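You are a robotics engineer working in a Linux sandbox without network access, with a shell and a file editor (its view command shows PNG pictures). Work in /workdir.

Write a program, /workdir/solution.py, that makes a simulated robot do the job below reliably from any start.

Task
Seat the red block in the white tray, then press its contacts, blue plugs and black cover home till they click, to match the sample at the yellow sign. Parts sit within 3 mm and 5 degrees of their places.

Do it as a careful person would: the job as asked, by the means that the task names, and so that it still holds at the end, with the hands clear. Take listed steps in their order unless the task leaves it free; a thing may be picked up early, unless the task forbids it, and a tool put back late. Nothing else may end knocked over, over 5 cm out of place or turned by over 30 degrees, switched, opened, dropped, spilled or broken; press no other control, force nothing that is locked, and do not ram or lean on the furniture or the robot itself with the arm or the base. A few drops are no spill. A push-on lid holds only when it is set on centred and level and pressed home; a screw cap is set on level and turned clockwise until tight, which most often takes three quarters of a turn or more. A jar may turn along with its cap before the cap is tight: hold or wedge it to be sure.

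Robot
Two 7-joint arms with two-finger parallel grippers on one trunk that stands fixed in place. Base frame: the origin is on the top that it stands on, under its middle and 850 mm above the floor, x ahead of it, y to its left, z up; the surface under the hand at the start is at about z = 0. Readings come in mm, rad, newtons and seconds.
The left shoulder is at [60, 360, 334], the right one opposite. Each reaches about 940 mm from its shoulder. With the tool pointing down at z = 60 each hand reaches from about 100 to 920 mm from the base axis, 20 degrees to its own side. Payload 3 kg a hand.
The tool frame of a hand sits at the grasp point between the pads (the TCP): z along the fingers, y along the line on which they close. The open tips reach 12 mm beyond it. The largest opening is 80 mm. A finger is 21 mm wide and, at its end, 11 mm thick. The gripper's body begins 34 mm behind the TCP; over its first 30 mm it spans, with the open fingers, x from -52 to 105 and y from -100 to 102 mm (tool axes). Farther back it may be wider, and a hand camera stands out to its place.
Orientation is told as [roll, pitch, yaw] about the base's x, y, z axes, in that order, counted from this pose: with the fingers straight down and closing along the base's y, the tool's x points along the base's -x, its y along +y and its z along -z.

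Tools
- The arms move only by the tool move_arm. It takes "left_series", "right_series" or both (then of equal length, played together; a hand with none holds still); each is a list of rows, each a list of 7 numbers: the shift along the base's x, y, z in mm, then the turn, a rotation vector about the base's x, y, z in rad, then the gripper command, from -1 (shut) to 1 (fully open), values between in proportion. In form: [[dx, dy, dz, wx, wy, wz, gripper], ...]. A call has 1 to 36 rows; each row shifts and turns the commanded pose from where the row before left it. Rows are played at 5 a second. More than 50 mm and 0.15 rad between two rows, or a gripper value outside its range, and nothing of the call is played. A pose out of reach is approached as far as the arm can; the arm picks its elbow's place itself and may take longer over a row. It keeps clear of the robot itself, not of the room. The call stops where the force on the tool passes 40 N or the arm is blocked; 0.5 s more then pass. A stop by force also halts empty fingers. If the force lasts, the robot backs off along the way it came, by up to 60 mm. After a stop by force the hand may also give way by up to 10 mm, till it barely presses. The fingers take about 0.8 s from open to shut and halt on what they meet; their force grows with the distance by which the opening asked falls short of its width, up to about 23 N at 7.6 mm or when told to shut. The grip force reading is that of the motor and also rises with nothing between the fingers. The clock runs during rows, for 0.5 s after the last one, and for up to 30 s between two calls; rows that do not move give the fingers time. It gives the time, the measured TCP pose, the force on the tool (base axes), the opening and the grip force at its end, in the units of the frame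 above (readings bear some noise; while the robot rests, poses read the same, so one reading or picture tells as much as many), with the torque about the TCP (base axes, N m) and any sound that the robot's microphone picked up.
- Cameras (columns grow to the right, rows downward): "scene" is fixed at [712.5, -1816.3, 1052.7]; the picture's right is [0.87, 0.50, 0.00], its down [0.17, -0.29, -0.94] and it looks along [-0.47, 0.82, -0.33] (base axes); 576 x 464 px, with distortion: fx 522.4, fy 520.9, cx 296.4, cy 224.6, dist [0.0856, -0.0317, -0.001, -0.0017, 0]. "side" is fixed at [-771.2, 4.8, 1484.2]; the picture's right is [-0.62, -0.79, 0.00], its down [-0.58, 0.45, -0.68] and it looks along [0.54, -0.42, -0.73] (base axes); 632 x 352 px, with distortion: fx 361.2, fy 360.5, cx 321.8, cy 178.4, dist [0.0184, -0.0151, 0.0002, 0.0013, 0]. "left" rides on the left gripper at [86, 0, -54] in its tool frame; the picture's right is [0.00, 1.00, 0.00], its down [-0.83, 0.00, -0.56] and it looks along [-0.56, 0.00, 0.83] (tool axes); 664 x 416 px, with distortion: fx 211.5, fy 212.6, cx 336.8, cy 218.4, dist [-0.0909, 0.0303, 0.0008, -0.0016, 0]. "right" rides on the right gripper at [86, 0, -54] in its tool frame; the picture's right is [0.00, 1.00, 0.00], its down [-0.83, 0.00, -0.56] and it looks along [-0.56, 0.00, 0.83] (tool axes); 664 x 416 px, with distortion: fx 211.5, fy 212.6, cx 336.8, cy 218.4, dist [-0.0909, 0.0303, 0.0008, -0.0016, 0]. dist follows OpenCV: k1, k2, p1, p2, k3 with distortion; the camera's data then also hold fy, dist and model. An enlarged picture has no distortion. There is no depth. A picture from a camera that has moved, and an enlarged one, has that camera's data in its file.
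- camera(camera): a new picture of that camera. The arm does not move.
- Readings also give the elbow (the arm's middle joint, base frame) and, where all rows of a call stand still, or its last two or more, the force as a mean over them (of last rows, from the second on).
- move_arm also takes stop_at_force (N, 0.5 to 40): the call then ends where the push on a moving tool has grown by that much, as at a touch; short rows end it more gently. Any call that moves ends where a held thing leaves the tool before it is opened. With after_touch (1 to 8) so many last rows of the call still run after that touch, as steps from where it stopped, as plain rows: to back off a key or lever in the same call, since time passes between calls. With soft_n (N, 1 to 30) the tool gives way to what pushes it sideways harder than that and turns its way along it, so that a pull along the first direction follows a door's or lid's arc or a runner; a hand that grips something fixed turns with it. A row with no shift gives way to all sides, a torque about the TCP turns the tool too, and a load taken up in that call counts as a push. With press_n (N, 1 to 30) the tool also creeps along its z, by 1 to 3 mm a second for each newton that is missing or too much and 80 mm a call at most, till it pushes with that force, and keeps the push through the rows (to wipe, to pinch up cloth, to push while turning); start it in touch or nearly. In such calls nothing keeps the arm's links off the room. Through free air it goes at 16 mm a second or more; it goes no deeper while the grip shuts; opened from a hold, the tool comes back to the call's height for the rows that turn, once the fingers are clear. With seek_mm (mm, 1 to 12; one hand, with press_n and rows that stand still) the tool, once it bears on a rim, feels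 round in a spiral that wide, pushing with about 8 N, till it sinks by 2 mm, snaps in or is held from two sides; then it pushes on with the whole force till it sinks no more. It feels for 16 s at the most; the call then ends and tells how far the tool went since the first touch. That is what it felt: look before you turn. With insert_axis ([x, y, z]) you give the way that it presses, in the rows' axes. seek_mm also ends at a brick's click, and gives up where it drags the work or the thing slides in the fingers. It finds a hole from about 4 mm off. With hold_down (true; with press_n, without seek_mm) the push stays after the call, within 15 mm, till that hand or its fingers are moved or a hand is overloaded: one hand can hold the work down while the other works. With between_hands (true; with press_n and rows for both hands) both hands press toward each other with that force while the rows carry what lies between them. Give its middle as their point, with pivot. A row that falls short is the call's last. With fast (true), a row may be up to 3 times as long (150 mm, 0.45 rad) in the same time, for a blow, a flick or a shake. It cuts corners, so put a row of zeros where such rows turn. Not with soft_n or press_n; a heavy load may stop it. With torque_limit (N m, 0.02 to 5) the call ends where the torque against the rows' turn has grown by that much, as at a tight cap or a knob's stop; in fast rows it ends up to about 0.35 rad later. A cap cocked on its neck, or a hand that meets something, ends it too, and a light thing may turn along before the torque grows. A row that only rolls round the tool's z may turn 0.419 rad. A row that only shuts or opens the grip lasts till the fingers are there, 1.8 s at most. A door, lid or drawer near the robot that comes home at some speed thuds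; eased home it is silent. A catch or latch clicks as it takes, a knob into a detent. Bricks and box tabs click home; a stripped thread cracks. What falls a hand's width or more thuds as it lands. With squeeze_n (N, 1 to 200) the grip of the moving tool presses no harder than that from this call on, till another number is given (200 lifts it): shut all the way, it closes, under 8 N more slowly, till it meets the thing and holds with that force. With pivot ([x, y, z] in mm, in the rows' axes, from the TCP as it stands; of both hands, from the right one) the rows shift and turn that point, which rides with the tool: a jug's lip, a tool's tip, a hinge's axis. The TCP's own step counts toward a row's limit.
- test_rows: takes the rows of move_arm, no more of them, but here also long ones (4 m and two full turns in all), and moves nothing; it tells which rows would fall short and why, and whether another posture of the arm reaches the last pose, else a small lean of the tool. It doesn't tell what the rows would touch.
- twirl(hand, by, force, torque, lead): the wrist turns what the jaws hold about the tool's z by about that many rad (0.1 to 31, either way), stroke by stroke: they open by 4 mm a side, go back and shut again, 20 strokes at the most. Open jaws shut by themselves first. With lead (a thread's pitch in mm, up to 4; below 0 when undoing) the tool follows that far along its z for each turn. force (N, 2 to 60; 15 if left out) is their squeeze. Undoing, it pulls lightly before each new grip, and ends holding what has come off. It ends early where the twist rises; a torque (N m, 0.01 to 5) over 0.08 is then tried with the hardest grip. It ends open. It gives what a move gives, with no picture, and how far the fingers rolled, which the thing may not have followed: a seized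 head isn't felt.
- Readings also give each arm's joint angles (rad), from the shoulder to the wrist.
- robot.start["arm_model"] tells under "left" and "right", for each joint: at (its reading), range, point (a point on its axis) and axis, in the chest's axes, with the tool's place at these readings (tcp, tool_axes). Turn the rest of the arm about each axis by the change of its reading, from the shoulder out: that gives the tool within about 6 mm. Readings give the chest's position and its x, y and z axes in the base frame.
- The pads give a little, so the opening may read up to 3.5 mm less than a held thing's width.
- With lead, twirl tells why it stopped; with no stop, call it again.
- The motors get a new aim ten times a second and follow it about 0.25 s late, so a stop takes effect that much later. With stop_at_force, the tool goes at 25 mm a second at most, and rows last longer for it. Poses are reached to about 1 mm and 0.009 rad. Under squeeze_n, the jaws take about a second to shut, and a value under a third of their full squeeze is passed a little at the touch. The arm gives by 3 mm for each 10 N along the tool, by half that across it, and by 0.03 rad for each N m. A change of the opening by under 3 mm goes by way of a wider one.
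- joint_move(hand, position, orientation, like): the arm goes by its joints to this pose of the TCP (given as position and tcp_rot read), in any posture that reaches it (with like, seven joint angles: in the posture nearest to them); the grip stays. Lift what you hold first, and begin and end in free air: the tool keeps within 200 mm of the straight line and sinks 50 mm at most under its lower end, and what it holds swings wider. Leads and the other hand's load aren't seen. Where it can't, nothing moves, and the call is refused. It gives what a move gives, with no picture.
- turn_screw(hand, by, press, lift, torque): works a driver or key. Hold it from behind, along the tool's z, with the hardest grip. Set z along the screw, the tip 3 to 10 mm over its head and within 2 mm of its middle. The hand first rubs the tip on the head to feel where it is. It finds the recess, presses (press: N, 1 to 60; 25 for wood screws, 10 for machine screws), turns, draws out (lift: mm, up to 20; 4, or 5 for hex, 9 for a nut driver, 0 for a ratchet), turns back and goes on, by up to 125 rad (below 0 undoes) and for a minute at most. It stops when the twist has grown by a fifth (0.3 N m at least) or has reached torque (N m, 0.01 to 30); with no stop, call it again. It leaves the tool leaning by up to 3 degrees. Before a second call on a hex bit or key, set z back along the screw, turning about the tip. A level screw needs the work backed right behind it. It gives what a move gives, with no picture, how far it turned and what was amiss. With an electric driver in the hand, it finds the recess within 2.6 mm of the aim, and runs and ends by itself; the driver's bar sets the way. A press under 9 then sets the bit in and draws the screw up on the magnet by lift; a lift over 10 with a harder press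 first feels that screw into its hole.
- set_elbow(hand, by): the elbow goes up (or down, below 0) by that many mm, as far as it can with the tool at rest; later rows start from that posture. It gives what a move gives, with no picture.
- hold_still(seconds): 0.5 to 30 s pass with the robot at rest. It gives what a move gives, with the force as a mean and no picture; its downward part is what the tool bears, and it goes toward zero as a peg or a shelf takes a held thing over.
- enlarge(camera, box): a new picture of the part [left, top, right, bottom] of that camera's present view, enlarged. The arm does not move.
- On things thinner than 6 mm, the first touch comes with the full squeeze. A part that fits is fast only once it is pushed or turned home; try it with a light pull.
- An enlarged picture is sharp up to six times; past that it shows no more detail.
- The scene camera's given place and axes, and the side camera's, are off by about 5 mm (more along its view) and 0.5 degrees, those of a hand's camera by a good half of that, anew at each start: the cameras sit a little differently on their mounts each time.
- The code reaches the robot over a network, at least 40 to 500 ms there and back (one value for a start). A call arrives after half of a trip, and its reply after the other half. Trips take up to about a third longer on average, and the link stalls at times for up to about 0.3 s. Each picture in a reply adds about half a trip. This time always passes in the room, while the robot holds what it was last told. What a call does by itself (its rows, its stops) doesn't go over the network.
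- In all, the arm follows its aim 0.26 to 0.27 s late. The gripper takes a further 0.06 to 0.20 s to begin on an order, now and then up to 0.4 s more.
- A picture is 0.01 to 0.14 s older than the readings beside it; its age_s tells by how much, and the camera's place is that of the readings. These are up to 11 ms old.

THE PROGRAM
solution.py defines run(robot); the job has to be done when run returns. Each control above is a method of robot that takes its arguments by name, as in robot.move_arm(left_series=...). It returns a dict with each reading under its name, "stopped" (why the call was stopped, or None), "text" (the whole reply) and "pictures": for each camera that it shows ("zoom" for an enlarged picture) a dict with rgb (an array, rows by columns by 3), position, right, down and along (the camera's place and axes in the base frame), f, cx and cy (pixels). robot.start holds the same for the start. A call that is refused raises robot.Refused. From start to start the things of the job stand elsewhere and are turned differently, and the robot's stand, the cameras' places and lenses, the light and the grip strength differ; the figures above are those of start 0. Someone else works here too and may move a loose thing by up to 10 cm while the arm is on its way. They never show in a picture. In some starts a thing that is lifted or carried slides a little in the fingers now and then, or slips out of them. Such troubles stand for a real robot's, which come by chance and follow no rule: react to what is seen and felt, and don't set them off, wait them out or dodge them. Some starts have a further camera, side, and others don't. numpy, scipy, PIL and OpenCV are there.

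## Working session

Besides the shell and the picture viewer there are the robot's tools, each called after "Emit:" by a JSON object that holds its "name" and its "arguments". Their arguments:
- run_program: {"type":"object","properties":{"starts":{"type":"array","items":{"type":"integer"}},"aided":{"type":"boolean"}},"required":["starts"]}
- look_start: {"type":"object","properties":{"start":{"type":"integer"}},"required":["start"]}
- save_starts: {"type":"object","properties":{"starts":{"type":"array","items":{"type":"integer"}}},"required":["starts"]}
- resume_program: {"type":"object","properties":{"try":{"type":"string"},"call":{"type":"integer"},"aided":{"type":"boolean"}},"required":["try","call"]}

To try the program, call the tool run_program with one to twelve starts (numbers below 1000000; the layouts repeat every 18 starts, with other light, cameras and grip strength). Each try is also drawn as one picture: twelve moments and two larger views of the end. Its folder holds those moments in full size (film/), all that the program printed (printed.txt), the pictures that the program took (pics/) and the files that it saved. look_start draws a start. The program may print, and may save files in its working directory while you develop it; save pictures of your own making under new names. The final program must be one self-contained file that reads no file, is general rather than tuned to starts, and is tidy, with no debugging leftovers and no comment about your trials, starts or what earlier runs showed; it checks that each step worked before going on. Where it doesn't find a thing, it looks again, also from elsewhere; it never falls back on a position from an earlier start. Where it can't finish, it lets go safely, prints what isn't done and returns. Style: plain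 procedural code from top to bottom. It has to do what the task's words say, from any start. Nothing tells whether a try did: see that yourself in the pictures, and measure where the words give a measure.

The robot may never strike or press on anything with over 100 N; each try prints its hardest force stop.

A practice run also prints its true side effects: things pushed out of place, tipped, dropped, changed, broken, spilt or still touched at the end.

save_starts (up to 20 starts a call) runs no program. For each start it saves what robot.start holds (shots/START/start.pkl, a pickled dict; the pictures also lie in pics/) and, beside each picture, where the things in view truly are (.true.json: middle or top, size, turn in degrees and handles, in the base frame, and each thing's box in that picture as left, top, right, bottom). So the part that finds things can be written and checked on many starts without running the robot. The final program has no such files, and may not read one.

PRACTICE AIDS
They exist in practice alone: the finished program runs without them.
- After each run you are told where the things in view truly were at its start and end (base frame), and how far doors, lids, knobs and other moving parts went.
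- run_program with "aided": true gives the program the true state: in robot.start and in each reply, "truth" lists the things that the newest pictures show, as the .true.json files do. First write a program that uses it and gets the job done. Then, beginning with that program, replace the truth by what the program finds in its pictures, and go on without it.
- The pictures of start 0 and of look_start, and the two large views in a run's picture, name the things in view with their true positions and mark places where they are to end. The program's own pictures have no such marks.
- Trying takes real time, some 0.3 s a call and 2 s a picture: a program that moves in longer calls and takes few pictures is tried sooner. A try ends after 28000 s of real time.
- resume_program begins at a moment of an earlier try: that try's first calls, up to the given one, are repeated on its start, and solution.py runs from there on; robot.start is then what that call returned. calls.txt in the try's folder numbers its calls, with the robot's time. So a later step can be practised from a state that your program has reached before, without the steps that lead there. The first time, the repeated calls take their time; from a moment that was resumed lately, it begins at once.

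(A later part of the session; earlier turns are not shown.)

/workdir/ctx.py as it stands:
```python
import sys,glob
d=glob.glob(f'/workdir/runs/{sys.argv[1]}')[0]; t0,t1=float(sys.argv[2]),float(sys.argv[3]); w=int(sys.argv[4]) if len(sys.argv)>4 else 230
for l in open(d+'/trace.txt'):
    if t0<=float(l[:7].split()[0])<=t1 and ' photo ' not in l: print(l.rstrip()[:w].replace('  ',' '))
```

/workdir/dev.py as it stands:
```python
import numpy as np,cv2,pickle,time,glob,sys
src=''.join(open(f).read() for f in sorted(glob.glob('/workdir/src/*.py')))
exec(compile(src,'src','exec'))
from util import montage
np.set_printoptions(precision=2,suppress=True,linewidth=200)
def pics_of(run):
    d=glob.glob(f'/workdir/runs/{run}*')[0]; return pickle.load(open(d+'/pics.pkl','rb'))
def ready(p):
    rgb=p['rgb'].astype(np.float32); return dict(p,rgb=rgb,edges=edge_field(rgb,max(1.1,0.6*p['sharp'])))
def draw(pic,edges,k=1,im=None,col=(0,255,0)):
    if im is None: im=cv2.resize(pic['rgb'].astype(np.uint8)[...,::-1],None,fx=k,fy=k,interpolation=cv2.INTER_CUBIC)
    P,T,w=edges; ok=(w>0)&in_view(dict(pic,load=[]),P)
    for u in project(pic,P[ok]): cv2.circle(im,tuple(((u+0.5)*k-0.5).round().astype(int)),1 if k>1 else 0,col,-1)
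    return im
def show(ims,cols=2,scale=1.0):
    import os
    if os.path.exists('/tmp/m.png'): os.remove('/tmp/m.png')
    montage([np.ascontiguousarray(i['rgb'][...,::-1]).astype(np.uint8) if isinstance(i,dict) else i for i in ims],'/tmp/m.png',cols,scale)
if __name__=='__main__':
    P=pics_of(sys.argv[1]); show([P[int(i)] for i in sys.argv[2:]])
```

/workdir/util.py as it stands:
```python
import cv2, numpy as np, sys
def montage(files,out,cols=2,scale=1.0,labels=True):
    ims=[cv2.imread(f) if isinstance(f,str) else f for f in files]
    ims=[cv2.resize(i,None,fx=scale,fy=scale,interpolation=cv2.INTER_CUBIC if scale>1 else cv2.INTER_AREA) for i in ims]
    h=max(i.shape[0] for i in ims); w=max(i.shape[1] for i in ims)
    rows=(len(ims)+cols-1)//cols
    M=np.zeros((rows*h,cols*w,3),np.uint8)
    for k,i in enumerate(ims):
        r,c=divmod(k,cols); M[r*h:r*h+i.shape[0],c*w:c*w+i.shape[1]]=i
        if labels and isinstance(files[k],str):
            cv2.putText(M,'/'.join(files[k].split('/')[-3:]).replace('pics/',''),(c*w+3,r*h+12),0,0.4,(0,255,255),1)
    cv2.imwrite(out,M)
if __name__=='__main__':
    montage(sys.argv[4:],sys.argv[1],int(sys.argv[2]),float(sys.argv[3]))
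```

Emit:
{"name": "run_program", "arguments": {"starts": [199,200,201,202,203,204,205,206,207,208,212,213], "aided": true}}

```text
start 199: the program ran to its end; ended at 414 s after 247 calls; force stops 0; side effects: none; picture: runs/022_start199/film.png
truly, at the start (base frame, mm): white tray middle [491.0, -1.0, 12.0], turned 114.0 degrees; red block middle [571.0, -137.0, 12.0], turned -131.0 degrees; silver contact middle [436.0, -154.0, 21.0], turned -136.0 degrees; gold contact middle [388.0, 56.0, 21.0], turned -79.0 degrees; silver contact middle [283.0, -126.0, 21.0], turned 35.0 degrees; silver contact middle [379.0, -122.0, 21.0], turned 56.0 degrees; silver contact middle [310.0, -26.0, 21.0], turned 38.0 degrees; gold contact middle [331.0, 66.0, 21.0], turned -34.0 degrees; black cover middle [332.0, 140.0, 10.0], turned -135.0 degrees; hopper lid middle [539.0, -470.0, 140.0], turned to -0.0 degrees (shut 0.0, open 112.0); backlight button middle [653.0, -455.0, 34.0], slid to -0.0 (shut 0.0, open 4.0); contact rack middle [357.0, -25.0, 10.0], turned 135.0 degrees
truly, at the end (base frame, mm): white tray middle [491.0, -1.0, 12.0], turned 114.0 degrees; red block middle [491.0, -1.0, 27.0], turned 114.0 degrees; silver contact middle [498.0, 15.0, 44.0], turned -126.0 degrees; gold contact middle [465.0, 28.0, 44.0], turned -70.0 degrees; silver contact middle [518.0, -30.0, 44.0], turned 31.0 degrees; blue plug middle [487.0, 38.0, 42.0], turned -21.0 degrees; blue plug middle [496.0, -41.0, 42.0], turned -75.0 degrees; silver contact middle [475.0, 5.0, 44.0], turned 94.0 degrees; silver contact middle [485.0, -18.0, 44.0], turned 14.0 degrees; gold contact middle [508.0, -8.0, 44.0], turned -55.0 degrees; black cover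 middle [491.0, -1.0, 40.0], turned -65.0 degrees; hopper lid middle [539.0, -470.0, 140.0], turned to -0.0 degrees (shut 0.0, open 112.0); backlight button middle [653.0, -455.0, 34.0], slid to -0.0 (shut 0.0, open 4.0)
truly, parts that move: hopper lid turns from 0 (shut) to 112 (open) degrees: -0 at the start, -0 to -0 on the way, -0 at the end; backlight button slides from 0 (shut) to 4 (open) mm: -0 at the start, -0 to -0 on the way, -0 at the end
414 Done.
real 939 cpu 98 pics 57 clicks 9

start 200: the program ran to its end; ended at 528 s after 313 calls; force stops 0; side effects: none; picture: runs/022_start200/film.png
truly, at the start (base frame, mm): white tray middle [450.0, 45.0, 12.0], turned -54.0 degrees; red block middle [592.0, -177.0, 12.0], turned -95.0 degrees; silver contact middle [528.0, -90.0, 21.0], turned -160.0 degrees; gold contact middle [356.0, -89.0, 21.0], turned 135.0 degrees; silver contact middle [364.0, 23.0, 21.0], turned 28.0 degrees; blue plug middle [183.0, 77.0, 19.0], turned -86.0 degrees; silver contact middle [447.0, -168.0, 21.0], turned -50.0 degrees; silver contact middle [407.0, -145.0, 21.0], turned -12.0 degrees; black cover middle [336.0, 127.0, 10.0], turned -133.0 degrees; hopper lid middle [539.0, -470.0, 140.0], turned to -0.0 degrees (shut 0.0, open 112.0); contact rack middle [357.0, -25.0, 10.0], turned 135.0 degrees; backlight button middle [653.0, -455.0, 34.0], slid to -0.0 (shut 0.0, open 4.0); straight pin middle [430.0, -572.0, 110.0], turned 72.0 degrees; straight pin middle [423.0, -571.0, 110.0], turned 73.0 degrees; straight pin middle [434.0, -581.0, 110.0], turned -177.0 degrees; straight pin middle [434.0, -584.0, 110.0], turned -180.0 degrees
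truly, at the end (base frame, mm): white tray middle [450.0, 45.0, 12.0], turned -54.0 degrees; red block middle [450.0, 45.0, 27.0], turned -54.0 degrees; silver contact middle [418.0, 68.0, 44.0], turned -140.0 degrees; gold contact middle [433.0, 48.0, 44.0], turned -159.0 degrees; silver contact middle [468.0, 42.0, 44.0], turned -24.0 degrees; blue plug middle [462.0, 7.0, 42.0], turned -169.0 degrees; blue plug middle [439.0, 82.0, 42.0], turned -139.0 degrees; silver contact middle [448.0, 27.0, 44.0], turned 15.0 degrees; silver contact middle [453.0, 62.0, 44.0], turned -80.0 degrees; gold contact middle [483.0, 22.0, 44.0], turned -102.0 degrees; black cover middle [450.0, 45.0, 40.0], turned -54.0 degrees; hopper lid middle [539.0, -470.0, 140.0], turned to -0.0 degrees (shut 0.0, open 112.0); backlight button middle [653.0, -455.0, 34.0], slid to -0.0 (shut 0.0, open 4.0)
truly, parts that move: hopper lid turns from 0 (shut) to 112 (open) degrees: -0 at the start, -0 to -0 on the way, -0 at the end; backlight button slides from 0 (shut) to 4 (open) mm: -0 at the start, -0 to -0 on the way, -0 at the end
411 blue pin 5: its hole is out of reach with this grip
528 Done.
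real 1187 cpu 135 pics 66 clicks 9

start 201: the program ran to its end; ended at 455 s after 277 calls; force stops 0; side effects: none; picture: runs/022_start201/film.png
truly, at the start (base frame, mm): white tray middle [448.0, 63.0, 12.0], turned 141.0 degrees; red block middle [569.0, -93.0, 12.0], turned 81.0 degrees; silver contact middle [371.0, -142.0, 21.0], turned 174.0 degrees; gold contact middle [504.0, -35.0, 21.0], turned -54.0 degrees; silver contact middle [454.0, -44.0, 21.0], turned -135.0 degrees; silver contact middle [407.0, -162.0, 21.0], turned 88.0 degrees; silver contact middle [222.0, -30.0, 21.0], turned -116.0 degrees; gold contact middle [373.0, -80.0, 24.0], turned -155.0 degrees; black cover middle [348.0, 129.0, 10.0], turned -135.0 degrees; hopper lid middle [539.0, -470.0, 140.0], turned to -0.0 degrees (shut 0.0, open 112.0); contact rack middle [397.0, -72.0, 10.0], turned 138.0 degrees; backlight button middle [653.0, -455.0, 34.0], slid to -0.0 (shut 0.0, open 4.0)
truly, at the end (base frame, mm): white tray middle [448.0, 63.0, 12.0], turned 141.0 degrees; red block middle [449.0, 63.0, 27.0], turned 141.0 degrees; silver contact middle [451.0, 46.0, 44.0], turned 105.0 degrees; gold contact middle [466.0, 65.0, 44.0], turned -49.0 degrees; silver contact middle [431.0, 61.0, 44.0], turned -99.0 degrees; blue plug middle [427.0, 96.0, 42.0], turned -140.0 degrees; blue plug middle [470.0, 30.0, 42.0], turned 123.0 degrees; silver contact middle [447.0, 81.0, 44.0], turned 108.0 degrees; silver contact middle [486.0, 50.0, 44.0], turned -141.0 degrees; gold contact middle [412.0, 77.0, 44.0], turned -147.0 degrees; black cover middle [449.0, 63.0, 40.0], turned -38.0 degrees; hopper lid middle [539.0, -470.0, 140.0],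 turned to -0.0 degrees (shut 0.0, open 112.0); backlight button middle [653.0, -455.0, 34.0], slid to -0.0 (shut 0.0, open 4.0)
truly, parts that move: hopper lid turns from 0 (shut) to 112 (open) degrees: -0 at the start, -0 to -0 on the way, -0 at the end; backlight button slides from 0 (shut) to 4 (open) mm: -0 at the start, -0 to -0 on the way, -0 at the end
421 cover: it did not go over the pins
455 Done.
real 1092 cpu 109 pics 62 clicks 9

start 202: the program ran to its end; ended at 5395 s after 2269 calls; force stops 0; side effects: none; picture: runs/022_start202/film.png
truly, at the start (base frame, mm): white tray middle [350.0, -232.0, 12.0], turned 167.0 degrees; red block middle [346.0, -447.0, 12.0], turned 77.0 degrees; silver contact middle [250.0, -343.0, 21.0], turned -62.0 degrees; gold contact middle [149.0, -70.0, 21.0], turned 9.0 degrees; silver contact middle [394.0, -351.0, 21.0], turned -26.0 degrees; blue plug middle [194.0, -92.0, 19.0], turned 66.0 degrees; blue plug middle [170.0, -12.0, 19.0], turned -164.0 degrees; silver contact middle [176.0, -261.0, 21.0], turned 126.0 degrees; silver contact middle [183.0, -163.0, 6.0], turned -94.0 degrees; gold contact middle [267.0, -115.0, 21.0], turned 86.0 degrees; black cover middle [362.0, -63.0, 10.0], turned 27.0 degrees; hopper lid middle [49.0, -613.0, 140.0], turned to -0.0 degrees (shut 0.0, open 112.0); contact rack middle [235.0, -170.0, 10.0], turned 90.0 degrees; backlight button middle [140.0, -683.0, 34.0], slid to -0.0 (shut 0.0, open 4.0)
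truly, at the end (base frame, mm): white tray middle [350.0, -232.0, 12.0], turned 167.0 degrees; red block middle [351.0, -232.0, 27.0], turned 167.0 degrees; silver contact middle [336.0, -241.0, 44.0], turned 15.0 degrees; gold contact middle [366.0, -222.0, 44.0], turned 82.0 degrees; silver contact middle [341.0, -217.0, 44.0], turned 4.0 degrees; blue plug middle [285.0, -257.0, 30.0], turned 94.0 degrees; blue plug middle [317.0, -212.0, 42.0], turned -160.0 degrees; silver contact middle [390.0, -228.0, 44.0], turned 141.0 degrees; silver contact middle [360.0, -247.0, 44.0], turned -47.0 degrees; gold contact middle [311.0, -236.0, 44.0], turned 68.0 degrees; black cover middle [362.0, -63.0, 10.0], turned 27.0 degrees; hand press lever middle [444.0, 865.0, 278.0], turned to -0.0 degrees (shut 0.0, open 72.0); hand press ram middle [470.0, 820.0, 153.0], slid to 0.0 (shut 0.0, open 22.0); steel stud middle [655.0, 770.0, 31.0], slid to 0.0 (shut 0.0, open 6.0)
truly, parts that move: hopper lid turns from 0 (shut) to 112 (open) degrees: -0 at the start, -0 to -0 on the way, -0 at the end; backlight button slides from 0 (shut) to 4 (open) mm: -0 at the start, -0 to -0 on the way, -0 at the end; hand press lever turns from 0 (shut) to 72 (open) degrees: -0 at the start, -0 to -0 on the way, -0 at the end; steel stud slides from 0 (shut) to 6 (open) mm: 0 at the start, 0 to 0 on the way, 0 at the end; hand press ram slides from 0 (shut) to 22 (open) mm: 0 at the start, 0 to 0 on the way, 0 at the end
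406 silver pin 7: its hole is out of reach with this grip
618 silver pin 7: it is not in its hole
673 silver pin 7: its hole is out of reach with this grip
747 silver pin 7: its hole is out of reach with this grip
1426 blue pin 5: no more of them were found
1791 blue pin 5: no more of them were found
2148 blue pin 5: no more of them were found
2487 blue pin 5: no more of them were found
2831 blue pin 5: no more of them were found
3198 blue pin 5: no more of them were found
3592 blue pin 5: no more of them were found
3981 blue pin 5: no more of them were found
4325 blue pin 5: no more of them were found
4694 blue pin 5: no more of them were found
5042 blue pin 5: no more of them were found
5377 blue pin 5: no more of them were found
5395 Not done: blue pin 5, cover
real 9016 cpu 2640 pics 638 clicks 7

start 203: the program ran to its end; ended at 565 s after 331 calls; force stops 0; side effects: none; picture: runs/022_start203/film.png
truly, at the start (base frame, mm): white tray middle [465.0, 61.0, 12.0], turned 132.0 degrees; red block middle [574.0, -87.0, 12.0], turned 4.0 degrees; silver contact middle [358.0, -185.0, 21.0], turned 128.0 degrees; gold contact middle [392.0, 32.0, 21.0], turned -87.0 degrees; silver contact middle [438.0, -13.0, 21.0], turned -102.0 degrees; blue plug middle [254.0, -81.0, 19.0], turned -124.0 degrees; blue plug middle [177.0, -5.0, 19.0], turned 88.0 degrees; silver contact middle [300.0, -79.0, 21.0], turned 57.0 degrees; silver contact middle [377.0, -134.0, 21.0], turned -173.0 degrees; gold contact middle [357.0, 56.0, 21.0], turned -123.0 degrees; black cover middle [343.0, 138.0, 10.0], turned -124.0 degrees; hopper lid middle [539.0, -470.0, 140.0], turned to -0.0 degrees (shut 0.0, open 112.0); backlight button middle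 [653.0, -455.0, 34.0], slid to -0.0 (shut 0.0, open 4.0); contact rack middle [357.0, -25.0, 10.0], turned 135.0 degrees
truly, at the end (base frame, mm): white tray middle [462.0, 58.0, 12.0], turned 136.0 degrees; red block middle [462.0, 58.0, 27.0], turned 136.0 degrees; silver contact middle [461.0, 76.0, 44.0], turned 146.0 degrees; gold contact middle [479.0, 59.0, 44.0], turned -11.0 degrees; silver contact middle [497.0, 41.0, 44.0], turned -100.0 degrees; blue plug middle [443.0, 94.0, 42.0], turned -125.0 degrees; blue plug middle [480.0, 24.0, 42.0], turned -2.0 degrees; silver contact middle [462.0, 41.0, 44.0], turned -32.0 degrees; silver contact middle [444.0, 58.0, 44.0], turned -109.0 degrees; gold contact middle [426.0, 76.0, 44.0], turned -137.0 degrees; black cover middle [462.0, 58.0, 40.0], turned -44.0 degrees; hopper lid middle [539.0, -470.0, 140.0], turned to -0.0 degrees (shut 0.0, open 112.0); backlight button middle [653.0, -455.0, 34.0], slid to -0.0 (shut 0.0, open 4.0)
truly, parts that move: hopper lid turns from 0 (shut) to 112 (open) degrees: -0 at the start, -0 to -0 on the way, -0 at the end; backlight button slides from 0 (shut) to 4 (open) mm: -0 at the start, -0 to -0 on the way, -0 at the end
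121 block: it does not sit flat in the tray
162 block: there is no room to take it
184 block: there is no room to take it
202 block: there is no room to take it
266 moving the cover aside: it is no longer where it was
564 Done.
real 1274 cpu 216 pics 81 clicks 9

start 204: the program ran to its end; ended at 417 s after 282 calls; force stops 0; side effects: none; picture: runs/022_start204/film.png
truly, at the start (base frame, mm): white tray middle [434.0, 26.0, 12.0], turned 134.0 degrees; red block middle [558.0, -118.0, 12.0], turned -121.0 degrees; silver contact middle [432.0, -179.0, 21.0], turned -151.0 degrees; gold contact middle [216.0, -32.0, 21.0], turned -113.0 degrees; silver contact middle [244.0, -97.0, 21.0], turned 31.0 degrees; blue plug middle [232.0, 4.0, 19.0], turned 121.0 degrees; blue plug middle [161.0, 106.0, 19.0], turned 15.0 degrees; silver contact middle [356.0, -174.0, 21.0], turned 145.0 degrees; silver contact middle [516.0, -56.0, 21.0], turned -82.0 degrees; gold contact middle [334.0, -85.0, 21.0], turned 11.0 degrees; black cover middle [338.0, 121.0, 10.0], turned -125.0 degrees; hopper lid middle [539.0, -470.0, 140.0], turned to -0.0 degrees (shut 0.0, open 112.0); backlight button middle [653.0, -455.0, 34.0], slid to -0.0 (shut 0.0, open 4.0); straight pin middle [451.0, -572.0, 110.0], turned 21.0 degrees; bent pin middle [419.0, -556.0, 110.0], turned 45.0 degrees; straight pin middle [439.0, -568.0, 110.0], turned 63.0 degrees
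truly, at the end (base frame, mm): white tray middle [434.0, 25.0, 12.0], turned 134.0 degrees; red block middle [434.0, 25.0, 27.0], turned 134.0 degrees; silver contact middle [469.0, 7.0, 44.0], turned -137.0 degrees; gold contact middle [452.0, 25.0, 44.0], turned -51.0 degrees; silver contact middle [417.0, 26.0, 44.0], turned 14.0 degrees; blue plug middle [417.0, 61.0, 42.0], turned 60.0 degrees; blue plug middle [451.0, -10.0, 42.0], turned 13.0 degrees; silver contact middle [434.0, 8.0, 44.0], turned 84.0 degrees; silver contact middle [435.0, 43.0, 44.0], turned -72.0 degrees; gold contact middle [399.0, 44.0, 44.0], turned 56.0 degrees; black cover middle [434.0, 25.0, 40.0], turned -46.0 degrees; hopper lid middle [539.0, -470.0, 140.0], turned to -0.0 degrees (shut 0.0, open 112.0); backlight button middle [653.0, -455.0, 34.0], slid to -0.0 (shut 0.0, open 4.0)
truly, parts that move: hopper lid turns from 0 (shut) to 112 (open) degrees: -0 at the start, -0 to -0 on the way, -0 at the end; backlight button slides from 0 (shut) to 4 (open) mm: -0 at the start, -0 to -0 on the way, -0 at the end
417 Done.
real 1041 cpu 113 pics 64 clicks 9

start 205: the program ran to its end; ended at 451 s after 281 calls; force stops 0; side effects: none; picture: runs/022_start205/film.png
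truly, at the start (base frame, mm): white tray middle [524.0, -23.0, 12.0], turned 122.0 degrees; red block middle [635.0, -147.0, 12.0], turned 13.0 degrees; silver contact middle [459.0, -191.0, 21.0], turned -90.0 degrees; gold contact middle [441.0, -60.0, 21.0], turned -73.0 degrees; silver contact middle [483.0, -95.0, 21.0], turned 18.0 degrees; blue plug middle [232.0, 10.0, 19.0], turned 96.0 degrees; blue plug middle [378.0, 50.0, 19.0], turned -143.0 degrees; silver contact middle [406.0, -139.0, 21.0], turned 75.0 degrees; silver contact middle [284.0, -91.0, 21.0], turned -110.0 degrees; gold contact middle [328.0, -57.0, 21.0], turned 160.0 degrees; black cover middle [355.0, 130.0, 10.0], turned 75.0 degrees; hopper lid middle [574.0, -505.0, 140.0], turned to -0.0 degrees (shut 0.0, open 112.0); contact rack middle [392.0, -60.0, 10.0], turned 135.0 degrees; backlight button middle [688.0, -490.0, 34.0], slid to -0.0 (shut 0.0, open 4.0); straight pin middle [469.0, -616.0, 110.0], turned -177.0 degrees; straight pin middle [469.0, -620.0, 110.0], turned -180.0 degrees
truly, at the end (base frame, mm): white tray middle [524.0, -23.0, 12.0], turned 122.0 degrees; red block middle [524.0, -22.0, 27.0], turned 122.0 degrees; silver contact middle [555.0, -47.0, 44.0], turned -73.0 degrees; gold contact middle [494.0, 3.0, 44.0], turned 4.0 degrees; silver contact middle [520.0, -40.0, 44.0], turned 8.0 degrees; blue plug middle [534.0, -61.0, 42.0], turned 66.0 degrees; blue plug middle [515.0, 16.0, 42.0], turned -142.0 degrees; silver contact middle [507.0, -18.0, 44.0], turned 106.0 degrees; silver contact middle [528.0, -5.0, 44.0], turned -122.0 degrees; gold contact middle [542.0, -26.0, 44.0], turned -144.0 degrees; black cover middle [524.0, -22.0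, 40.0], turned -58.0 degrees; hopper lid middle [574.0, -505.0, 140.0], turned to -0.0 degrees (shut 0.0, open 112.0); backlight button middle [688.0, -490.0, 34.0], slid to -0.0 (shut 0.0, open 4.0)
truly, parts that move: hopper lid turns from 0 (shut) to 112 (open) degrees: -0 at the start, -0 to -0 on the way, -0 at the end; backlight button slides from 0 (shut) to 4 (open) mm: -0 at the start, -0 to -0 on the way, -0 at the end
115 moving the cover aside: it is no longer where it was
451 Done.
real 1021 cpu 145 pics 67 clicks 9

start 206: the program ran to its end; ended at 494 s after 277 calls; force stops 0; side effects: none; picture: runs/022_start206/film.png
truly, at the start (base frame, mm): white tray middle [499.0, 71.0, 12.0], turned 135.0 degrees; red block middle [594.0, -57.0, 12.0], turned -81.0 degrees; silver contact middle [539.0, -159.0, 21.0], turned 14.0 degrees; gold contact middle [330.0, -106.0, 21.0], turned 122.0 degrees; silver contact middle [463.0, -120.0, 21.0], turned -15.0 degrees; blue plug middle [386.0, 120.0, 19.0], turned -151.0 degrees; blue plug middle [324.0, -16.0, 19.0], turned -74.0 degrees; silver contact middle [449.0, 22.0, 21.0], turned 10.0 degrees; silver contact middle [548.0, -118.0, 21.0], turned -48.0 degrees; gold contact middle [355.0, 100.0, 21.0], turned -110.0 degrees; black cover middle [350.0, 222.0, 10.0], turned 123.0 degrees; hopper lid middle [574.0, -434.0, 140.0], turned to -0.0 degrees (shut 0.0, open 112.0); contact rack middle [392.0, 11.0, 10.0], turned 135.0 degrees; straight pin middle [486.0, -536.0, 110.0], turned 21.0 degrees; backlight button middle [688.0, -420.0, 34.0], slid to -0.0 (shut 0.0, open 4.0); straight pin middle [469.0, -546.0, 110.0], turned -177.0 degrees
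truly, at the end (base frame, mm): white tray middle [499.0, 71.0, 12.0], turned 135.0 degrees; red block middle [499.0, 72.0, 27.0], turned 135.0 degrees; silver contact middle [499.0, 90.0, 44.0], turned 44.0 degrees; gold contact middle [516.0, 72.0, 44.0], turned -149.0 degrees; silver contact middle [499.0, 54.0, 44.0], turned -76.0 degrees; blue plug middle [481.0, 107.0, 42.0], turned 164.0 degrees; blue plug middle [516.0, 36.0, 42.0], turned -74.0 degrees; silver contact middle [481.0, 72.0, 44.0], turned 139.0 degrees; silver contact middle [534.0, 54.0, 44.0], turned -32.0 degrees; gold contact middle [464.0, 90.0, 44.0], turned 175.0 degrees; black cover middle [499.0, 72.0, 40.0], turned -46.0 degrees; hopper lid middle [574.0, -434.0, 140.0], turned to -0.0 degrees (shut 0.0, open 112.0); backlight button middle [688.0, -420.0, 34.0], slid to -0.0 (shut 0.0, open 4.0)
truly, parts that move: hopper lid turns from 0 (shut) to 112 (open) degrees: -0 at the start, -0 to -0 on the way, -0 at the end; backlight button slides from 0 (shut) to 4 (open) mm: -0 at the start, -0 to -0 on the way, -0 at the end
409 cover: it slipped out of the fingers
494 Done.
real 1051 cpu 121 pics 65 clicks 9

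start 207: the program ran to its end; ended at 374 s after 252 calls; force stops 0; side effects: none; picture: runs/022_start207/film.png
truly, at the start (base frame, mm): white tray middle [469.0, 75.0, 12.0], turned 146.0 degrees; red block middle [571.0, -37.0, 12.0], turned -136.0 degrees; silver contact middle [408.0, -139.0, 21.0], turned -84.0 degrees; gold contact middle [382.0, -67.0, 21.0], turned 33.0 degrees; silver contact middle [452.0, -119.0, 21.0], turned 159.0 degrees; blue plug middle [257.0, 38.0, 19.0], turned 78.0 degrees; blue plug middle [275.0, 69.0, 19.0], turned -30.0 degrees; silver contact middle [406.0, -93.0, 21.0], turned 111.0 degrees; silver contact middle [330.0, -94.0, 21.0], turned 50.0 degrees; gold contact middle [347.0, 123.0, 21.0], turned -62.0 degrees; black cover middle [383.0, 217.0, 10.0], turned -46.0 degrees; hopper lid middle [574.0, -434.0, 140.0], turned to -0.0 degrees (shut 0.0, open 112.0); backlight button middle [688.0, -420.0, 34.0], slid to -0.0 (shut 0.0, open 4.0); contact rack middle [392.0, 11.0, 10.0], turned 135.0 degrees
truly, at the end (base frame, mm): white tray middle [469.0, 75.0, 12.0], turned 146.0 degrees; red block middle [469.0, 75.0, 27.0], turned 146.0 degrees; silver contact middle [451.0, 72.0, 44.0], turned -119.0 degrees; gold contact middle [486.0, 79.0, 44.0], turned 147.0 degrees; silver contact middle [465.0, 93.0, 44.0], turned 172.0 degrees; blue plug middle [445.0, 107.0, 42.0], turned 45.0 degrees; blue plug middle [493.0, 44.0, 42.0], turned -19.0 degrees; silver contact middle [507.0, 65.0, 44.0], turned 121.0 degrees; silver contact middle [472.0, 58.0, 44.0], turned 29.0 degrees; gold contact middle [430.0, 86.0, 44.0], turned -96.0 degrees; black cover middle [469.0, 75.0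, 40.0], turned -34.0 degrees; hopper lid middle [574.0, -434.0, 140.0], turned to -0.0 degrees (shut 0.0, open 112.0); backlight button middle [688.0, -420.0, 34.0], slid to -0.0 (shut 0.0, open 4.0)
truly, parts that move: hopper lid turns from 0 (shut) to 112 (open) degrees: -0 at the start, -0 to -0 on the way, -0 at the end; backlight button slides from 0 (shut) to 4 (open) mm: -0 at the start, -0 to -0 on the way, -0 at the end
374 Done.
real 865 cpu 96 pics 57 clicks 9

start 208: the program ran to its end; ended at 400 s after 250 calls; force stops 0; side effects: none; picture: runs/022_start208/film.png
truly, at the start (base frame, mm): white tray middle [486.0, 23.0, 12.0], turned -143.0 degrees; red block middle [578.0, -119.0, 12.0], turned 100.0 degrees; silver contact middle [425.0, -163.0, 21.0], turned 67.0 degrees; gold contact middle [346.0, -13.0, 25.0], turned 135.0 degrees; silver contact middle [414.0, -81.0, 25.0], turned 135.0 degrees; blue plug middle [213.0, 66.0, 19.0], turned -165.0 degrees; blue plug middle [407.0, 55.0, 19.0], turned 84.0 degrees; silver contact middle [328.0, -112.0, 21.0], turned 160.0 degrees; silver contact middle [308.0, -50.0, 21.0], turned 41.0 degrees; gold contact middle [435.0, 79.0, 21.0], turned -137.0 degrees; black cover middle [363.0, 144.0, 10.0], turned -126.0 degrees; hopper lid middle [539.0, -470.0, 140.0], turned to -0.0 degrees (shut 0.0, open 112.0); backlight button middle [653.0, -455.0, 34.0], slid to -0.0 (shut 0.0, open 4.0); contact rack middle [357.0, -25.0, 10.0], turned 135.0 degrees; straight pin middle [451.0, -572.0, 110.0], turned 21.0 degrees
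truly, at the end (base frame, mm): white tray middle [486.0, 23.0, 12.0], turned -143.0 degrees; red block middle [486.0, 23.0, 27.0], turned -143.0 degrees; silver contact middle [504.0, 20.0, 44.0], turned 172.0 degrees; gold contact middle [464.0, -10.0, 44.0], turned 97.0 degrees; silver contact middle [509.0, 55.0, 44.0], turned 141.0 degrees; blue plug middle [524.0, 35.0, 42.0], turned -143.0 degrees; blue plug middle [449.0, 10.0, 42.0], turned 44.0 degrees; silver contact middle [469.0, 25.0, 44.0], turned -177.0 degrees; silver contact middle [484.0, 5.0, 44.0], turned 16.0 degrees; gold contact middle [489.0, 40.0, 44.0], turned 108.0 degrees; black cover middle [486.0, 23.0, 40.0], turned -143.0 degrees; hopper lid middle [539.0, -470.0, 140.0], turned to -0.0 degrees (shut 0.0, open 112.0); backlight button middle [653.0, -455.0, 34.0], slid to -0.0 (shut 0.0, open 4.0)
truly, parts that move: hopper lid turns from 0 (shut) to 112 (open) degrees: -0 at the start, -0 to -0 on the way, -0 at the end; backlight button slides from 0 (shut) to 4 (open) mm: -0 at the start, -0 to -0 on the way, -0 at the end
400 Done.
real 932 cpu 102 pics 57 clicks 9

start 212: the program ran to its end; ended at 435 s after 252 calls; force stops 0; side effects: none; picture: runs/022_start212/film.png
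truly, at the start (base frame, mm): white tray middle [464.0, 42.0, 12.0], turned 137.0 degrees; red block middle [555.0, -94.0, 12.0], turned -110.0 degrees; silver contact middle [341.0, -140.0, 21.0], turned 87.0 degrees; gold contact middle [415.0, -9.0, 21.0], turned -32.0 degrees; silver contact middle [344.0, -70.0, 21.0], turned -154.0 degrees; silver contact middle [445.0, -52.0, 21.0], turned -72.0 degrees; silver contact middle [293.0, -60.0, 21.0], turned 60.0 degrees; gold contact middle [375.0, 26.0, 21.0], turned -24.0 degrees; black cover middle [337.0, 136.0, 10.0], turned -61.0 degrees; hopper lid middle [539.0, -470.0, 140.0], turned to -0.0 degrees (shut 0.0, open 112.0); backlight button middle [653.0, -455.0, 34.0], slid to -0.0 (shut 0.0, open 4.0); contact rack middle [357.0, -25.0, 10.0], turned 135.0 degrees; straight pin middle [434.0, -581.0, 110.0], turned -177.0 degrees; straight pin middle [434.0, -584.0, 110.0], turned -180.0 degrees; straight pin middle [424.0, -592.0, 110.0], turned 158.0 degrees
truly, at the end (base frame, mm): white tray middle [464.0, 42.0, 12.0], turned 137.0 degrees; red block middle [463.0, 42.0, 27.0], turned 137.0 degrees; silver contact middle [462.0, 60.0, 44.0], turned 104.0 degrees; gold contact middle [481.0, 43.0, 44.0], turned 61.0 degrees; silver contact middle [446.0, 42.0, 44.0], turned -106.0 degrees; blue plug middle [444.0, 77.0, 42.0], turned 150.0 degrees; blue plug middle [482.0, 8.0, 42.0], turned -143.0 degrees; silver contact middle [464.0, 25.0, 44.0], turned -99.0 degrees; silver contact middle [499.0, 26.0, 44.0], turned 48.0 degrees; gold contact middle [427.0, 59.0, 44.0], turned 68.0 degrees; black cover middle [463.0, 42.0, 40.0], turned -43.0 degrees; hopper lid middle [539.0, -470.0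, 140.0], turned to -0.0 degrees (shut 0.0, open 112.0); backlight button middle [653.0, -455.0, 34.0], slid to -0.0 (shut 0.0, open 4.0)
truly, parts that move: hopper lid turns from 0 (shut) to 112 (open) degrees: -0 at the start, -0 to -0 on the way, -0 at the end; backlight button slides from 0 (shut) to 4 (open) mm: -0 at the start, -0 to -0 on the way, -0 at the end
435 Done.
real 940 cpu 100 pics 57 clicks 9

start 213: the program ran to its end; ended at 467 s after 277 calls; force stops 0; side effects: none; picture: runs/022_start213/film.png
truly, at the start (base frame, mm): white tray middle [456.0, 52.0, 12.0], turned 140.0 degrees; red block middle [578.0, -87.0, 12.0], turned -147.0 degrees; silver contact middle [461.0, -178.0, 21.0], turned -90.0 degrees; gold contact middle [289.0, -31.0, 6.0], turned 125.0 degrees; silver contact middle [545.0, -36.0, 21.0], turned 41.0 degrees; blue plug middle [319.0, -58.0, 19.0], turned -55.0 degrees; silver contact middle [391.0, -59.0, 25.0], turned 135.0 degrees; silver contact middle [322.0, 98.0, 21.0], turned -61.0 degrees; gold contact middle [483.0, -68.0, 21.0], turned -89.0 degrees; black cover middle [345.0, 172.0, 10.0], turned -59.0 degrees; contact rack middle [357.0, -25.0, 10.0], turned 135.0 degrees; hopper lid middle [539.0, -470.0, 140.0], turned to -0.0 degrees (shut 0.0, open 112.0); backlight button middle [653.0, -455.0, 34.0], slid to -0.0 (shut 0.0, open 4.0)
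truly, at the end (base frame, mm): white tray middle [456.0, 52.0, 12.0], turned 140.0 degrees; red block middle [456.0, 52.0, 27.0], turned 140.0 degrees; silver contact middle [457.0, 34.0, 44.0], turned -160.0 degrees; gold contact middle [419.0, 66.0, 44.0], turned 88.0 degrees; silver contact middle [492.0, 37.0, 44.0], turned 61.0 degrees; blue plug middle [435.0, 85.0, 42.0], turned -79.0 degrees; blue plug middle [476.0, 18.0, 42.0], turned 134.0 degrees; silver contact middle [454.0, 69.0, 44.0], turned 154.0 degrees; silver contact middle [438.0, 50.0, 44.0], turned -11.0 degrees; gold contact middle [473.0, 53.0, 44.0], turned 6.0 degrees; black cover middle [456.0, 52.0, 40.0], turned -40.0 degrees; hopper lid middle [539.0, -470.0, 140.0], turned to -0.0 degrees (shut 0.0, open 112.0); backlight button middle [653.0, -455.0, 34.0], slid to -0.0 (shut 0.0, open 4.0)
truly, parts that move: hopper lid turns from 0 (shut) to 112 (open) degrees: -0 at the start, -0 to -0 on the way, -0 at the end; backlight button slides from 0 (shut) to 4 (open) mm: -0 at the start, -0 to -0 on the way, -0 at the end
467 Done.
real 1011 cpu 103 pics 63 clicks 9
```

```bash
cd /workdir; python3 ctx.py 022_start202 300 1100 175 | sed 's/ e-\?[0-9]* \[[^]]*\]//; s/err \[[^]]*\]//; s/real.*//' | grep -v "noway\|find_part\|elbow" | awk '!/ play / || /stopped|heard/' | cut -c1-175 | head -90
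```

```text
 305.3 grasp silver <203.2 -165.1 7.3|-77.6 79.4 -69.3> [left,<199.3 -164.5 14.1|172.0 0.0 0.0>] 24
 310.6 closed <3.2 -0.0 6.8|0.0 -87.0 0.0> 5.50
 310.6 == hand_over left 
 330.5 closed <-0.2 -0.0 37.2|-0.0 -0.1 -0.0> 6.60
 343.4 base pic41 <351.0 -232.1 14.8|167.2 -0.0 0.0> 0.76
 346.4 lower 0.82
 348.9  play r 9 7.0 <360.7 -247.1 72.7|77.5 0.2 0.0>  F [-0.2 0.2 0.5] w 6.60 ['stopped in row 8 (right hand): the force on the t
 348.9 lower 3.72
 351.4  play r 9 16.0 <360.6 -246.3 58.5|77.6 0.2 0.1>  F [ 0.  0.6 -0.7] w 6.60 ['heard: snap', 'stopped in row 8 (right hand): th
 351.4 lower 0.52
 354.2 == seat_pin 6 silver 
 360.5 find_pins [pic42,pic43] s[ 250.2 -341.6  20.6  0.5]:0.57 s[ 261.4 -340.7  22.7  2.8]:0.23 s[ 250.1 -329.7  20.3  0.7]:0.11 s[ 254.2 -297.9  5.5  92.1]:0.11
 386.4 grasp silver <250.1 -341.8 -0.4|0.0 0.3 -0.4> [left,<250.2 -341.6 33.6|-165.0 0.0 -0.0>] 22
 390.5 closed <0.7 0.0 33.5|-0.0 0.1 -0.0> 6.70
 390.5 == put_down left 
 404.7  play l 1 3.5 <249.5 -341.7 33.3|-165.2 -0.1 -0.1>  F [1.5 0.5 0.4] w 6.70 ['stopped in row 1 (left hand): the force on the t
 406.0 PRINT silver pin 7: its hole is out of reach with this grip
 406.0 == seat_pin 6 silver 
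 406.0 == search_patch [ 250.1 -341.5  -0.2] 
 406.0 == survey 
 434.7 find_pins [pic45,pic46,pic47,pic48] b[195.1 -91.2 18.8  0.3]:0.74 b[170.9 -11.1 19.3  0.4]:0.72 g[ 267.5 -114.2  20.8  1.4]:0.63 s[ 248.5 -339.7  20.8  1.4]:
 468.9 find_pins [pic49,pic50] b[170.1 -11.1 19.1  0.2]:0.79 s[211.1 -41.6 20.4  4.3]:0.16 s[174.4 -26.  22.6  5. ]:0.12 s[199.2 -40.7 21.1  2.9]:0.12
 481.4 find_pins [pic51,pic52] g[ 267.3 -113.8  21.2  0.2]:0.77 s[ 256.5 -171.9  0.2  92.5]:0.23 s[ 261. -122.5  6.1  88.3]:0.23 s[256.4 -92.8 23.5  6.1]:0.15 s[ 
 481.4 == survey 
 500.6 find_pins [pic53,pic54,pic55,pic56] b[171.1 -10.8 19.  0.3]:0.71 b[195.1 -91.4 18.9  0.4]:0.70 g[ 267.9 -114.5  20.6  0.6]:0.60 s[ 249.1 -340.6  20.7  0.8]:
 538.2 find_pins [pic57,pic58] b[193.8 -91.4 19.  1. ]:0.84 s[234.7 -90.1 26.4  5.2]:0.10
 546.8 find_pins [pic59,pic60] b[170. -10.5 18.9  1.3]:0.81 s[174.5 -22.1 21.7  3. ]:0.23
 555.5 find_pins [pic61,pic62] b[169.9 -10.5 18.5  1.1]:0.80 s[179.9 -4.4 22.1  2.1]:0.14
 563.7 find_pins [pic63,pic64] b[194.5 -91.3 19.6  1.1]:0.83 s[219. -93.5 21.3  0.3]:0.15 s[205.5 -92.  22.2  1.2]:0.26
 582.4 grasp silver <205.9 -91.8 1.2|-0.0 -1.0 0.5> [left,<205.4 -92.0 35.2|180.0 -0.0 0.0>] 22
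 586.7 closed <1.1 -0.0 33.0|-0.0 0.1 0.0> 6.80
 590.2 base pic66 <350.2 -231.9 14.2|167.3 -0.0 0.0> 0.83
 593.2 lower -0.19
 595.0  play l 8 7.0 <331.6 -244.2 74.4|-147.6 0.1 -0.0>  F [ 0.7 -0.6 0.4] w 6.80 ['stopped in row 5 (left hand): the force on the 
 595.0 lower 10.11
 607.1 feel ['the left tool went since the first touch: [-3.2, -4.6, -15.2]', 'stopped in row 2 (left hand): it sank and bears again, or is held from two sides; the commanded
 609.1  play l 5 16.0 <328.2 -249.2 59.0|-147.9 -0.3 0.1>  F [-0.5 -0.9 1.3] w 6.80 ['stopped in row 5 (left hand): the force on the
 609.1 lower 5.71
 611.5 == press_pin left 6 
 617.3 lower -8.94
 618.5 PRINT silver pin 7: it is not in its hole
 618.5 == seat_pin 6 silver 
 618.5 == search_patch [ 335.2 -241.4  64.2] 
 627.3 find_pins [pic67,pic68,pic69] g[ 266.8 -113.8  21.3  0.5]:0.70 s[ 248.9 -340.1  20.6  1.4]:0.46 s[ 326.1 -109.5  25.3  1.9]:0.27 s[ 262.6 -318.8  21.   3.6
 642.9 find_pins [pic70,pic71] s[ 248.7 -340.9  21.9  0.7]:0.61 s[ 251.8 -329.7  23.5  1. ]:0.15
 653.5 grasp silver <248.5 -340.9 0.9|0.0 0.7 -0.2> [left,<248.8 -340.8 34.9|-135.0 -0.0 -0.0>] 22
 657.6 closed <-1.4 0.0 34.1|0.0 0.1 0.0> 7.00
 657.6 == put_down left 
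 672.1  play l 1 3.5 <250.2 -340.7 34.0|-134.8 -0.1 0.0>  F [-1.1 -1.1 0.5] w 7.00 ['stopped in row 1 (left hand): the force on the
 673.4 PRINT silver pin 7: its hole is out of reach with this grip
 673.4 == seat_pin 6 silver 
 673.4 == search_patch [ 249.2 -341.7  -0.1] 
 690.6 find_pins [pic73,pic74] s[ 297.7 -117.3  21.3  2.3]:0.14
 700.1 find_pins [pic75,pic76] s[ 248. -340.7  20.5  0.8]:0.61 s[ 254.4 -267.3  25.2  4.1]:0.20 s[ 258.5 -328.1  2.2  93.2]:0.17 s[ 252.3 -327.  23.2  3.9]:0.19
 713.1 find_pins [pic77,pic78] s[ 248.3 -340.8  20.9  1.8]:0.60 s[ 250. -329.8  22.6  0.9]:0.19
 725.2 grasp silver <248.8 -340.3 -0.1|-0.0 -1.2 1.4> [left,<248.2 -340.9 33.9|165.0 -0.0 0.0>] 22
 729.4 closed <0.2 -0.0 33.0|0.0 -0.1 -0.0> 6.60
 729.4 == put_down left 
 744.7  play l 1 3.5 <247.9 -341.5 33.0|165.1 0.1 0.0>  F [0.1 0.9 0.1] w 6.60 ['stopped in row 1 (left hand): the force on the tool
 746.6 PRINT silver pin 7: its hole is out of reach with this grip
 746.6 == seat_pin 6 silver 
 746.6 == search_patch [ 248.2 -341.6  -0. ] 
 746.6 == survey 
 773.8 find_pins [pic80,pic81,pic82,pic83] b[170.9 -10.9 19.  0.4]:0.72 g[ 267.7 -114.5  20.8  0.4]:0.60 s[ 248. -341.7  20.8  0.7]:0.35 s[179.7 -29.3 21.2  0.3]:
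 773.8 == survey 
 816.1 find_pins [pic84,pic85,pic86,pic87] b[171.2 -11.1 19.3  1.1]:0.69 g[ 267.8 -114.4  20.7  1.4]:0.60 s[ 248. -340.7  20.6  1.5]:0.35 s[180.6 -20.8 21.2  3.5]:
 846.9 find_pins [pic88,pic89] s[431.3 67.2 -2.5 95.1]:0.20 s[438.  38.8 20.3  5.9]:0.16 s[437.5 25.  20.  2.7]:0.13 s[450.9 48.5 21.1  4.1]:0.15 s[435.3 50.  
 857.8 find_pins [pic90,pic91] s[277.5 24.  21.9  2. ]:0.22 s[297.  23.5 28.8  1.7]:0.21 s[297.2 13.  21.5  2.5]:0.21 s[283.1 13.7 21.5  2.8]:0.16 s[261.4 11.1 
 868.3 find_pins [pic92,pic93] g[ 267.1 -113.9  21.   0.3]:0.80 s[ 262.3 -105.2  7.  93. ]:0.19 s[ 293.7 -108.2  21.5  2.9]:0.18
 881.4 find_pins [pic94,pic95] b[170.1 -10.8 18.9  0.7]:0.81 s[182.6 -4.3 20.6  1. ]:0.19 s[168.7 -22.8 20.9  2. ]:0.12
 893.9 find_pins [pic96,pic97] s[ 268.8 -111.6  5.9  89.7]:0.17 s[ 256.9 -200.9  24.7  2.8]:0.14 s[ 266.5 -121.4  20.3  0.7]:0.18 s[ 253.1 -186.2  21.4  4.4]:0.11
 905.2 find_pins [pic98,pic99] s[ 249.3 -340.5  22.   1. ]:0.61 s[ 259.6 -343.9  20.9  1.3]:0.21 s[ 245.2 -303.3  24.2  6.5]:0.19
 930.8 grasp silver <249.0 -340.4 1.0|-0.0 0.9 0.4> [right,<249.4 -340.5 38.8|15.0 36.0 0.0>] 22
 934.9 closed <-21.9 -0.0 31.3|-0.0 -36.0 -0.0> 6.60
 939.6 base pic101 <351.2 -231.6 14.7|167.1 0.0 0.0> 0.72
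 942.6 lower -0.06
 945.1 lower -3.06
 947.0  play r 6 16.0 <336.2 -240.7 61.7|92.0 36.1 0.1>  F [-0.2 -0.2 1.3] w 6.60 ['heard: snap', 'stopped in row 5 (right hand)
 947.0 lower 2.84
 949.6 == seat_pin 7 gold 
 956.0 find_pins [pic102,pic103] g[ 267.2 -113.7  21.4  0.6]:0.78 s[ 290.4 -108.7  21.6  2.2]:0.20 s[252.1 -96.8 20.5  2.8]:0.14
 976.0 grasp gold <267.4 -113.7 0.4|-0.0 -0.6 -0.0> [left,<267.1 -113.7 34.4|180.0 0.0 0.0>] 22
 980.0 closed <-0.7 0.0 33.8|0.0 0.1 0.0> 5.00
 983.0 base pic105 <350.7 -231.3 14.7|167.2 -0.0 -0.0> 0.87
 986.1 lower 0.51
 988.8 lower -1.39
 991.4  play l 7 16.0 <311.6 -236.0 57.5|167.3 0.3 0.0>  F [ 2.1 -4.1 0.2] w 4.90 ['heard: snap', 'stopped in row 7 (left hand): the
 991.4 lower 3.01
 994.4 == seat_pin 3 blue 
1001.2 find_pins [pic106,pic107] b[169.5 -10.8 19.  1. ]:0.82 s[180.3 -10.7 20.3  3. ]:0.23 s[132.1 -25.3 20.8  1.8]:0.12
```

```bash
cd /workdir && python3 ctx.py 022_start202 360 406 400 | sed 's/err \[[^]]*\]//; s/real.*//; s/left hand would fall short//; s/right hand would fall short//' | awk '!/noway/ || (++n%8==1)' | cut -c1-260 | head -40; python3 - <<'EOF'
from dev import *
P=pics_of('022_start202')
show([P[65],P[66],P[67],P[101]],2)
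EOF
```

```text
 360.5  play r 7 <355.6 -250.0 142.4|107.5 0.3 -0.2>  F [0.3 0. 0.4] w 12.90 e57 [ 26. -311. 655.]
 360.5 find_pins [pic42,pic43] s[ 250.2 -341.6  20.6  0.5]:0.57 s[ 261.4 -340.7  22.7  2.8]:0.23 s[ 250.1 -329.7  20.3  0.7]:0.11 s[ 254.2 -297.9  5.5  92.1]:0.11
 367.9 elbow 57.42 -> 8.10 [ 47.8 -355.9 658.9] None
 371.5  play r 13 <564.2 -564.8 420.0|22.7 -0.3 0.3>  F [ 0.2 -1.2 0. ] w 12.90 e-2 [ 117. -385. 654.]
 371.5  noway l <250.4 -341.4 62.6|-120.0 0.0 0.0> strain 0.80 n33 : row 30 (row 30: the arm would meet the other arm; short by 25.0 mm and 0.035 rad; no clear posture reaches the last pose from here; it does with the tool turned by [-0.227, 0.14, 0.0] rad abo
 385.0  play l 32 <250.2 -340.9 64.7|-164.7 -0.1 -0.1>  F [0. 0.1 0.2] w 21.60 e140 [271. 115. 398.]
 386.4 elbow 139.96 -> 131.98 [263.8 113.9 408.2] None
 386.4 grasp silver <250.1 -341.8 -0.4|0.0 0.3 -0.4> [left,<250.2 -341.6 33.6|-165.0 0.0 -0.0>] 22
 389.1  play l 4 4.0 <249.4 -341.7 33.7|-165.2 -0.1 -0.1>  F [0.7 0. 0. ] w 21.60 e128 [260. 108. 390.]
 390.5  play l 1 <249.3 -341.6 33.4|-165.2 -0.1 -0.1>  F [ 0. -0.1 0.1] w 6.70 e128 [260. 108. 390.]
 390.5 closed <0.7 0.0 33.5|-0.0 0.1 -0.0> 6.70
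 390.5  noway l <335.6 -242.0 112.3|-132.8 -0.1 -0.0> strain 0.52 n10 : row 2 (row 2: the arm would meet the other arm; short by 11.0 mm and 0.0 rad; another posture of the arm reaches the last pose)
 390.5  noway l <336.2 -242.2 112.3|-72.8 -0.1 -0.0> strain 0.52 n18 : row 2 (row 2: the arm would meet the other arm; short by 11.0 mm and 0.0 rad; another posture of the arm reaches the last pose)
 390.5  noway l <336.6 -241.4 112.3|17.2 -0.1 0.0> strain 0.82 n30 : row 2 (row 2: the arm would meet the other arm; short by 11.0 mm and 0.0 rad; another posture of the arm reaches the last pose)
 390.5 == put_down left 
 404.7  play l 1 3.5 <249.5 -341.7 33.3|-165.2 -0.1 -0.1>  F [1.5 0.5 0.4] w 6.70 e128 [260. 108. 390.] ['stopped in row 1 (left hand): the force on the tool changed by as much']
 406.0  play l 1 <249.3 -341.7 33.3|-165.2 -0.1 -0.1>  F [0.4 0.9 0. ] w 18.90 e128 [260. 108. 390.]
 406.0 PRINT silver pin 7: its hole is out of reach with this grip
 406.0 == seat_pin 6 silver 
 406.0 == search_patch [ 250.1 -341.5  -0.2] 
 406.0  noway l <137.4 -270.1 199.4|-172.6 29.7 0.0> strain 0.45 n7 : row 1, 3, 4, 5, 6, 7 (row 1: the arm would meet the other arm; short by 9.0 mm and 0.0 rad; no clear posture reaches the last pose from here)
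 406.0 == survey 
```

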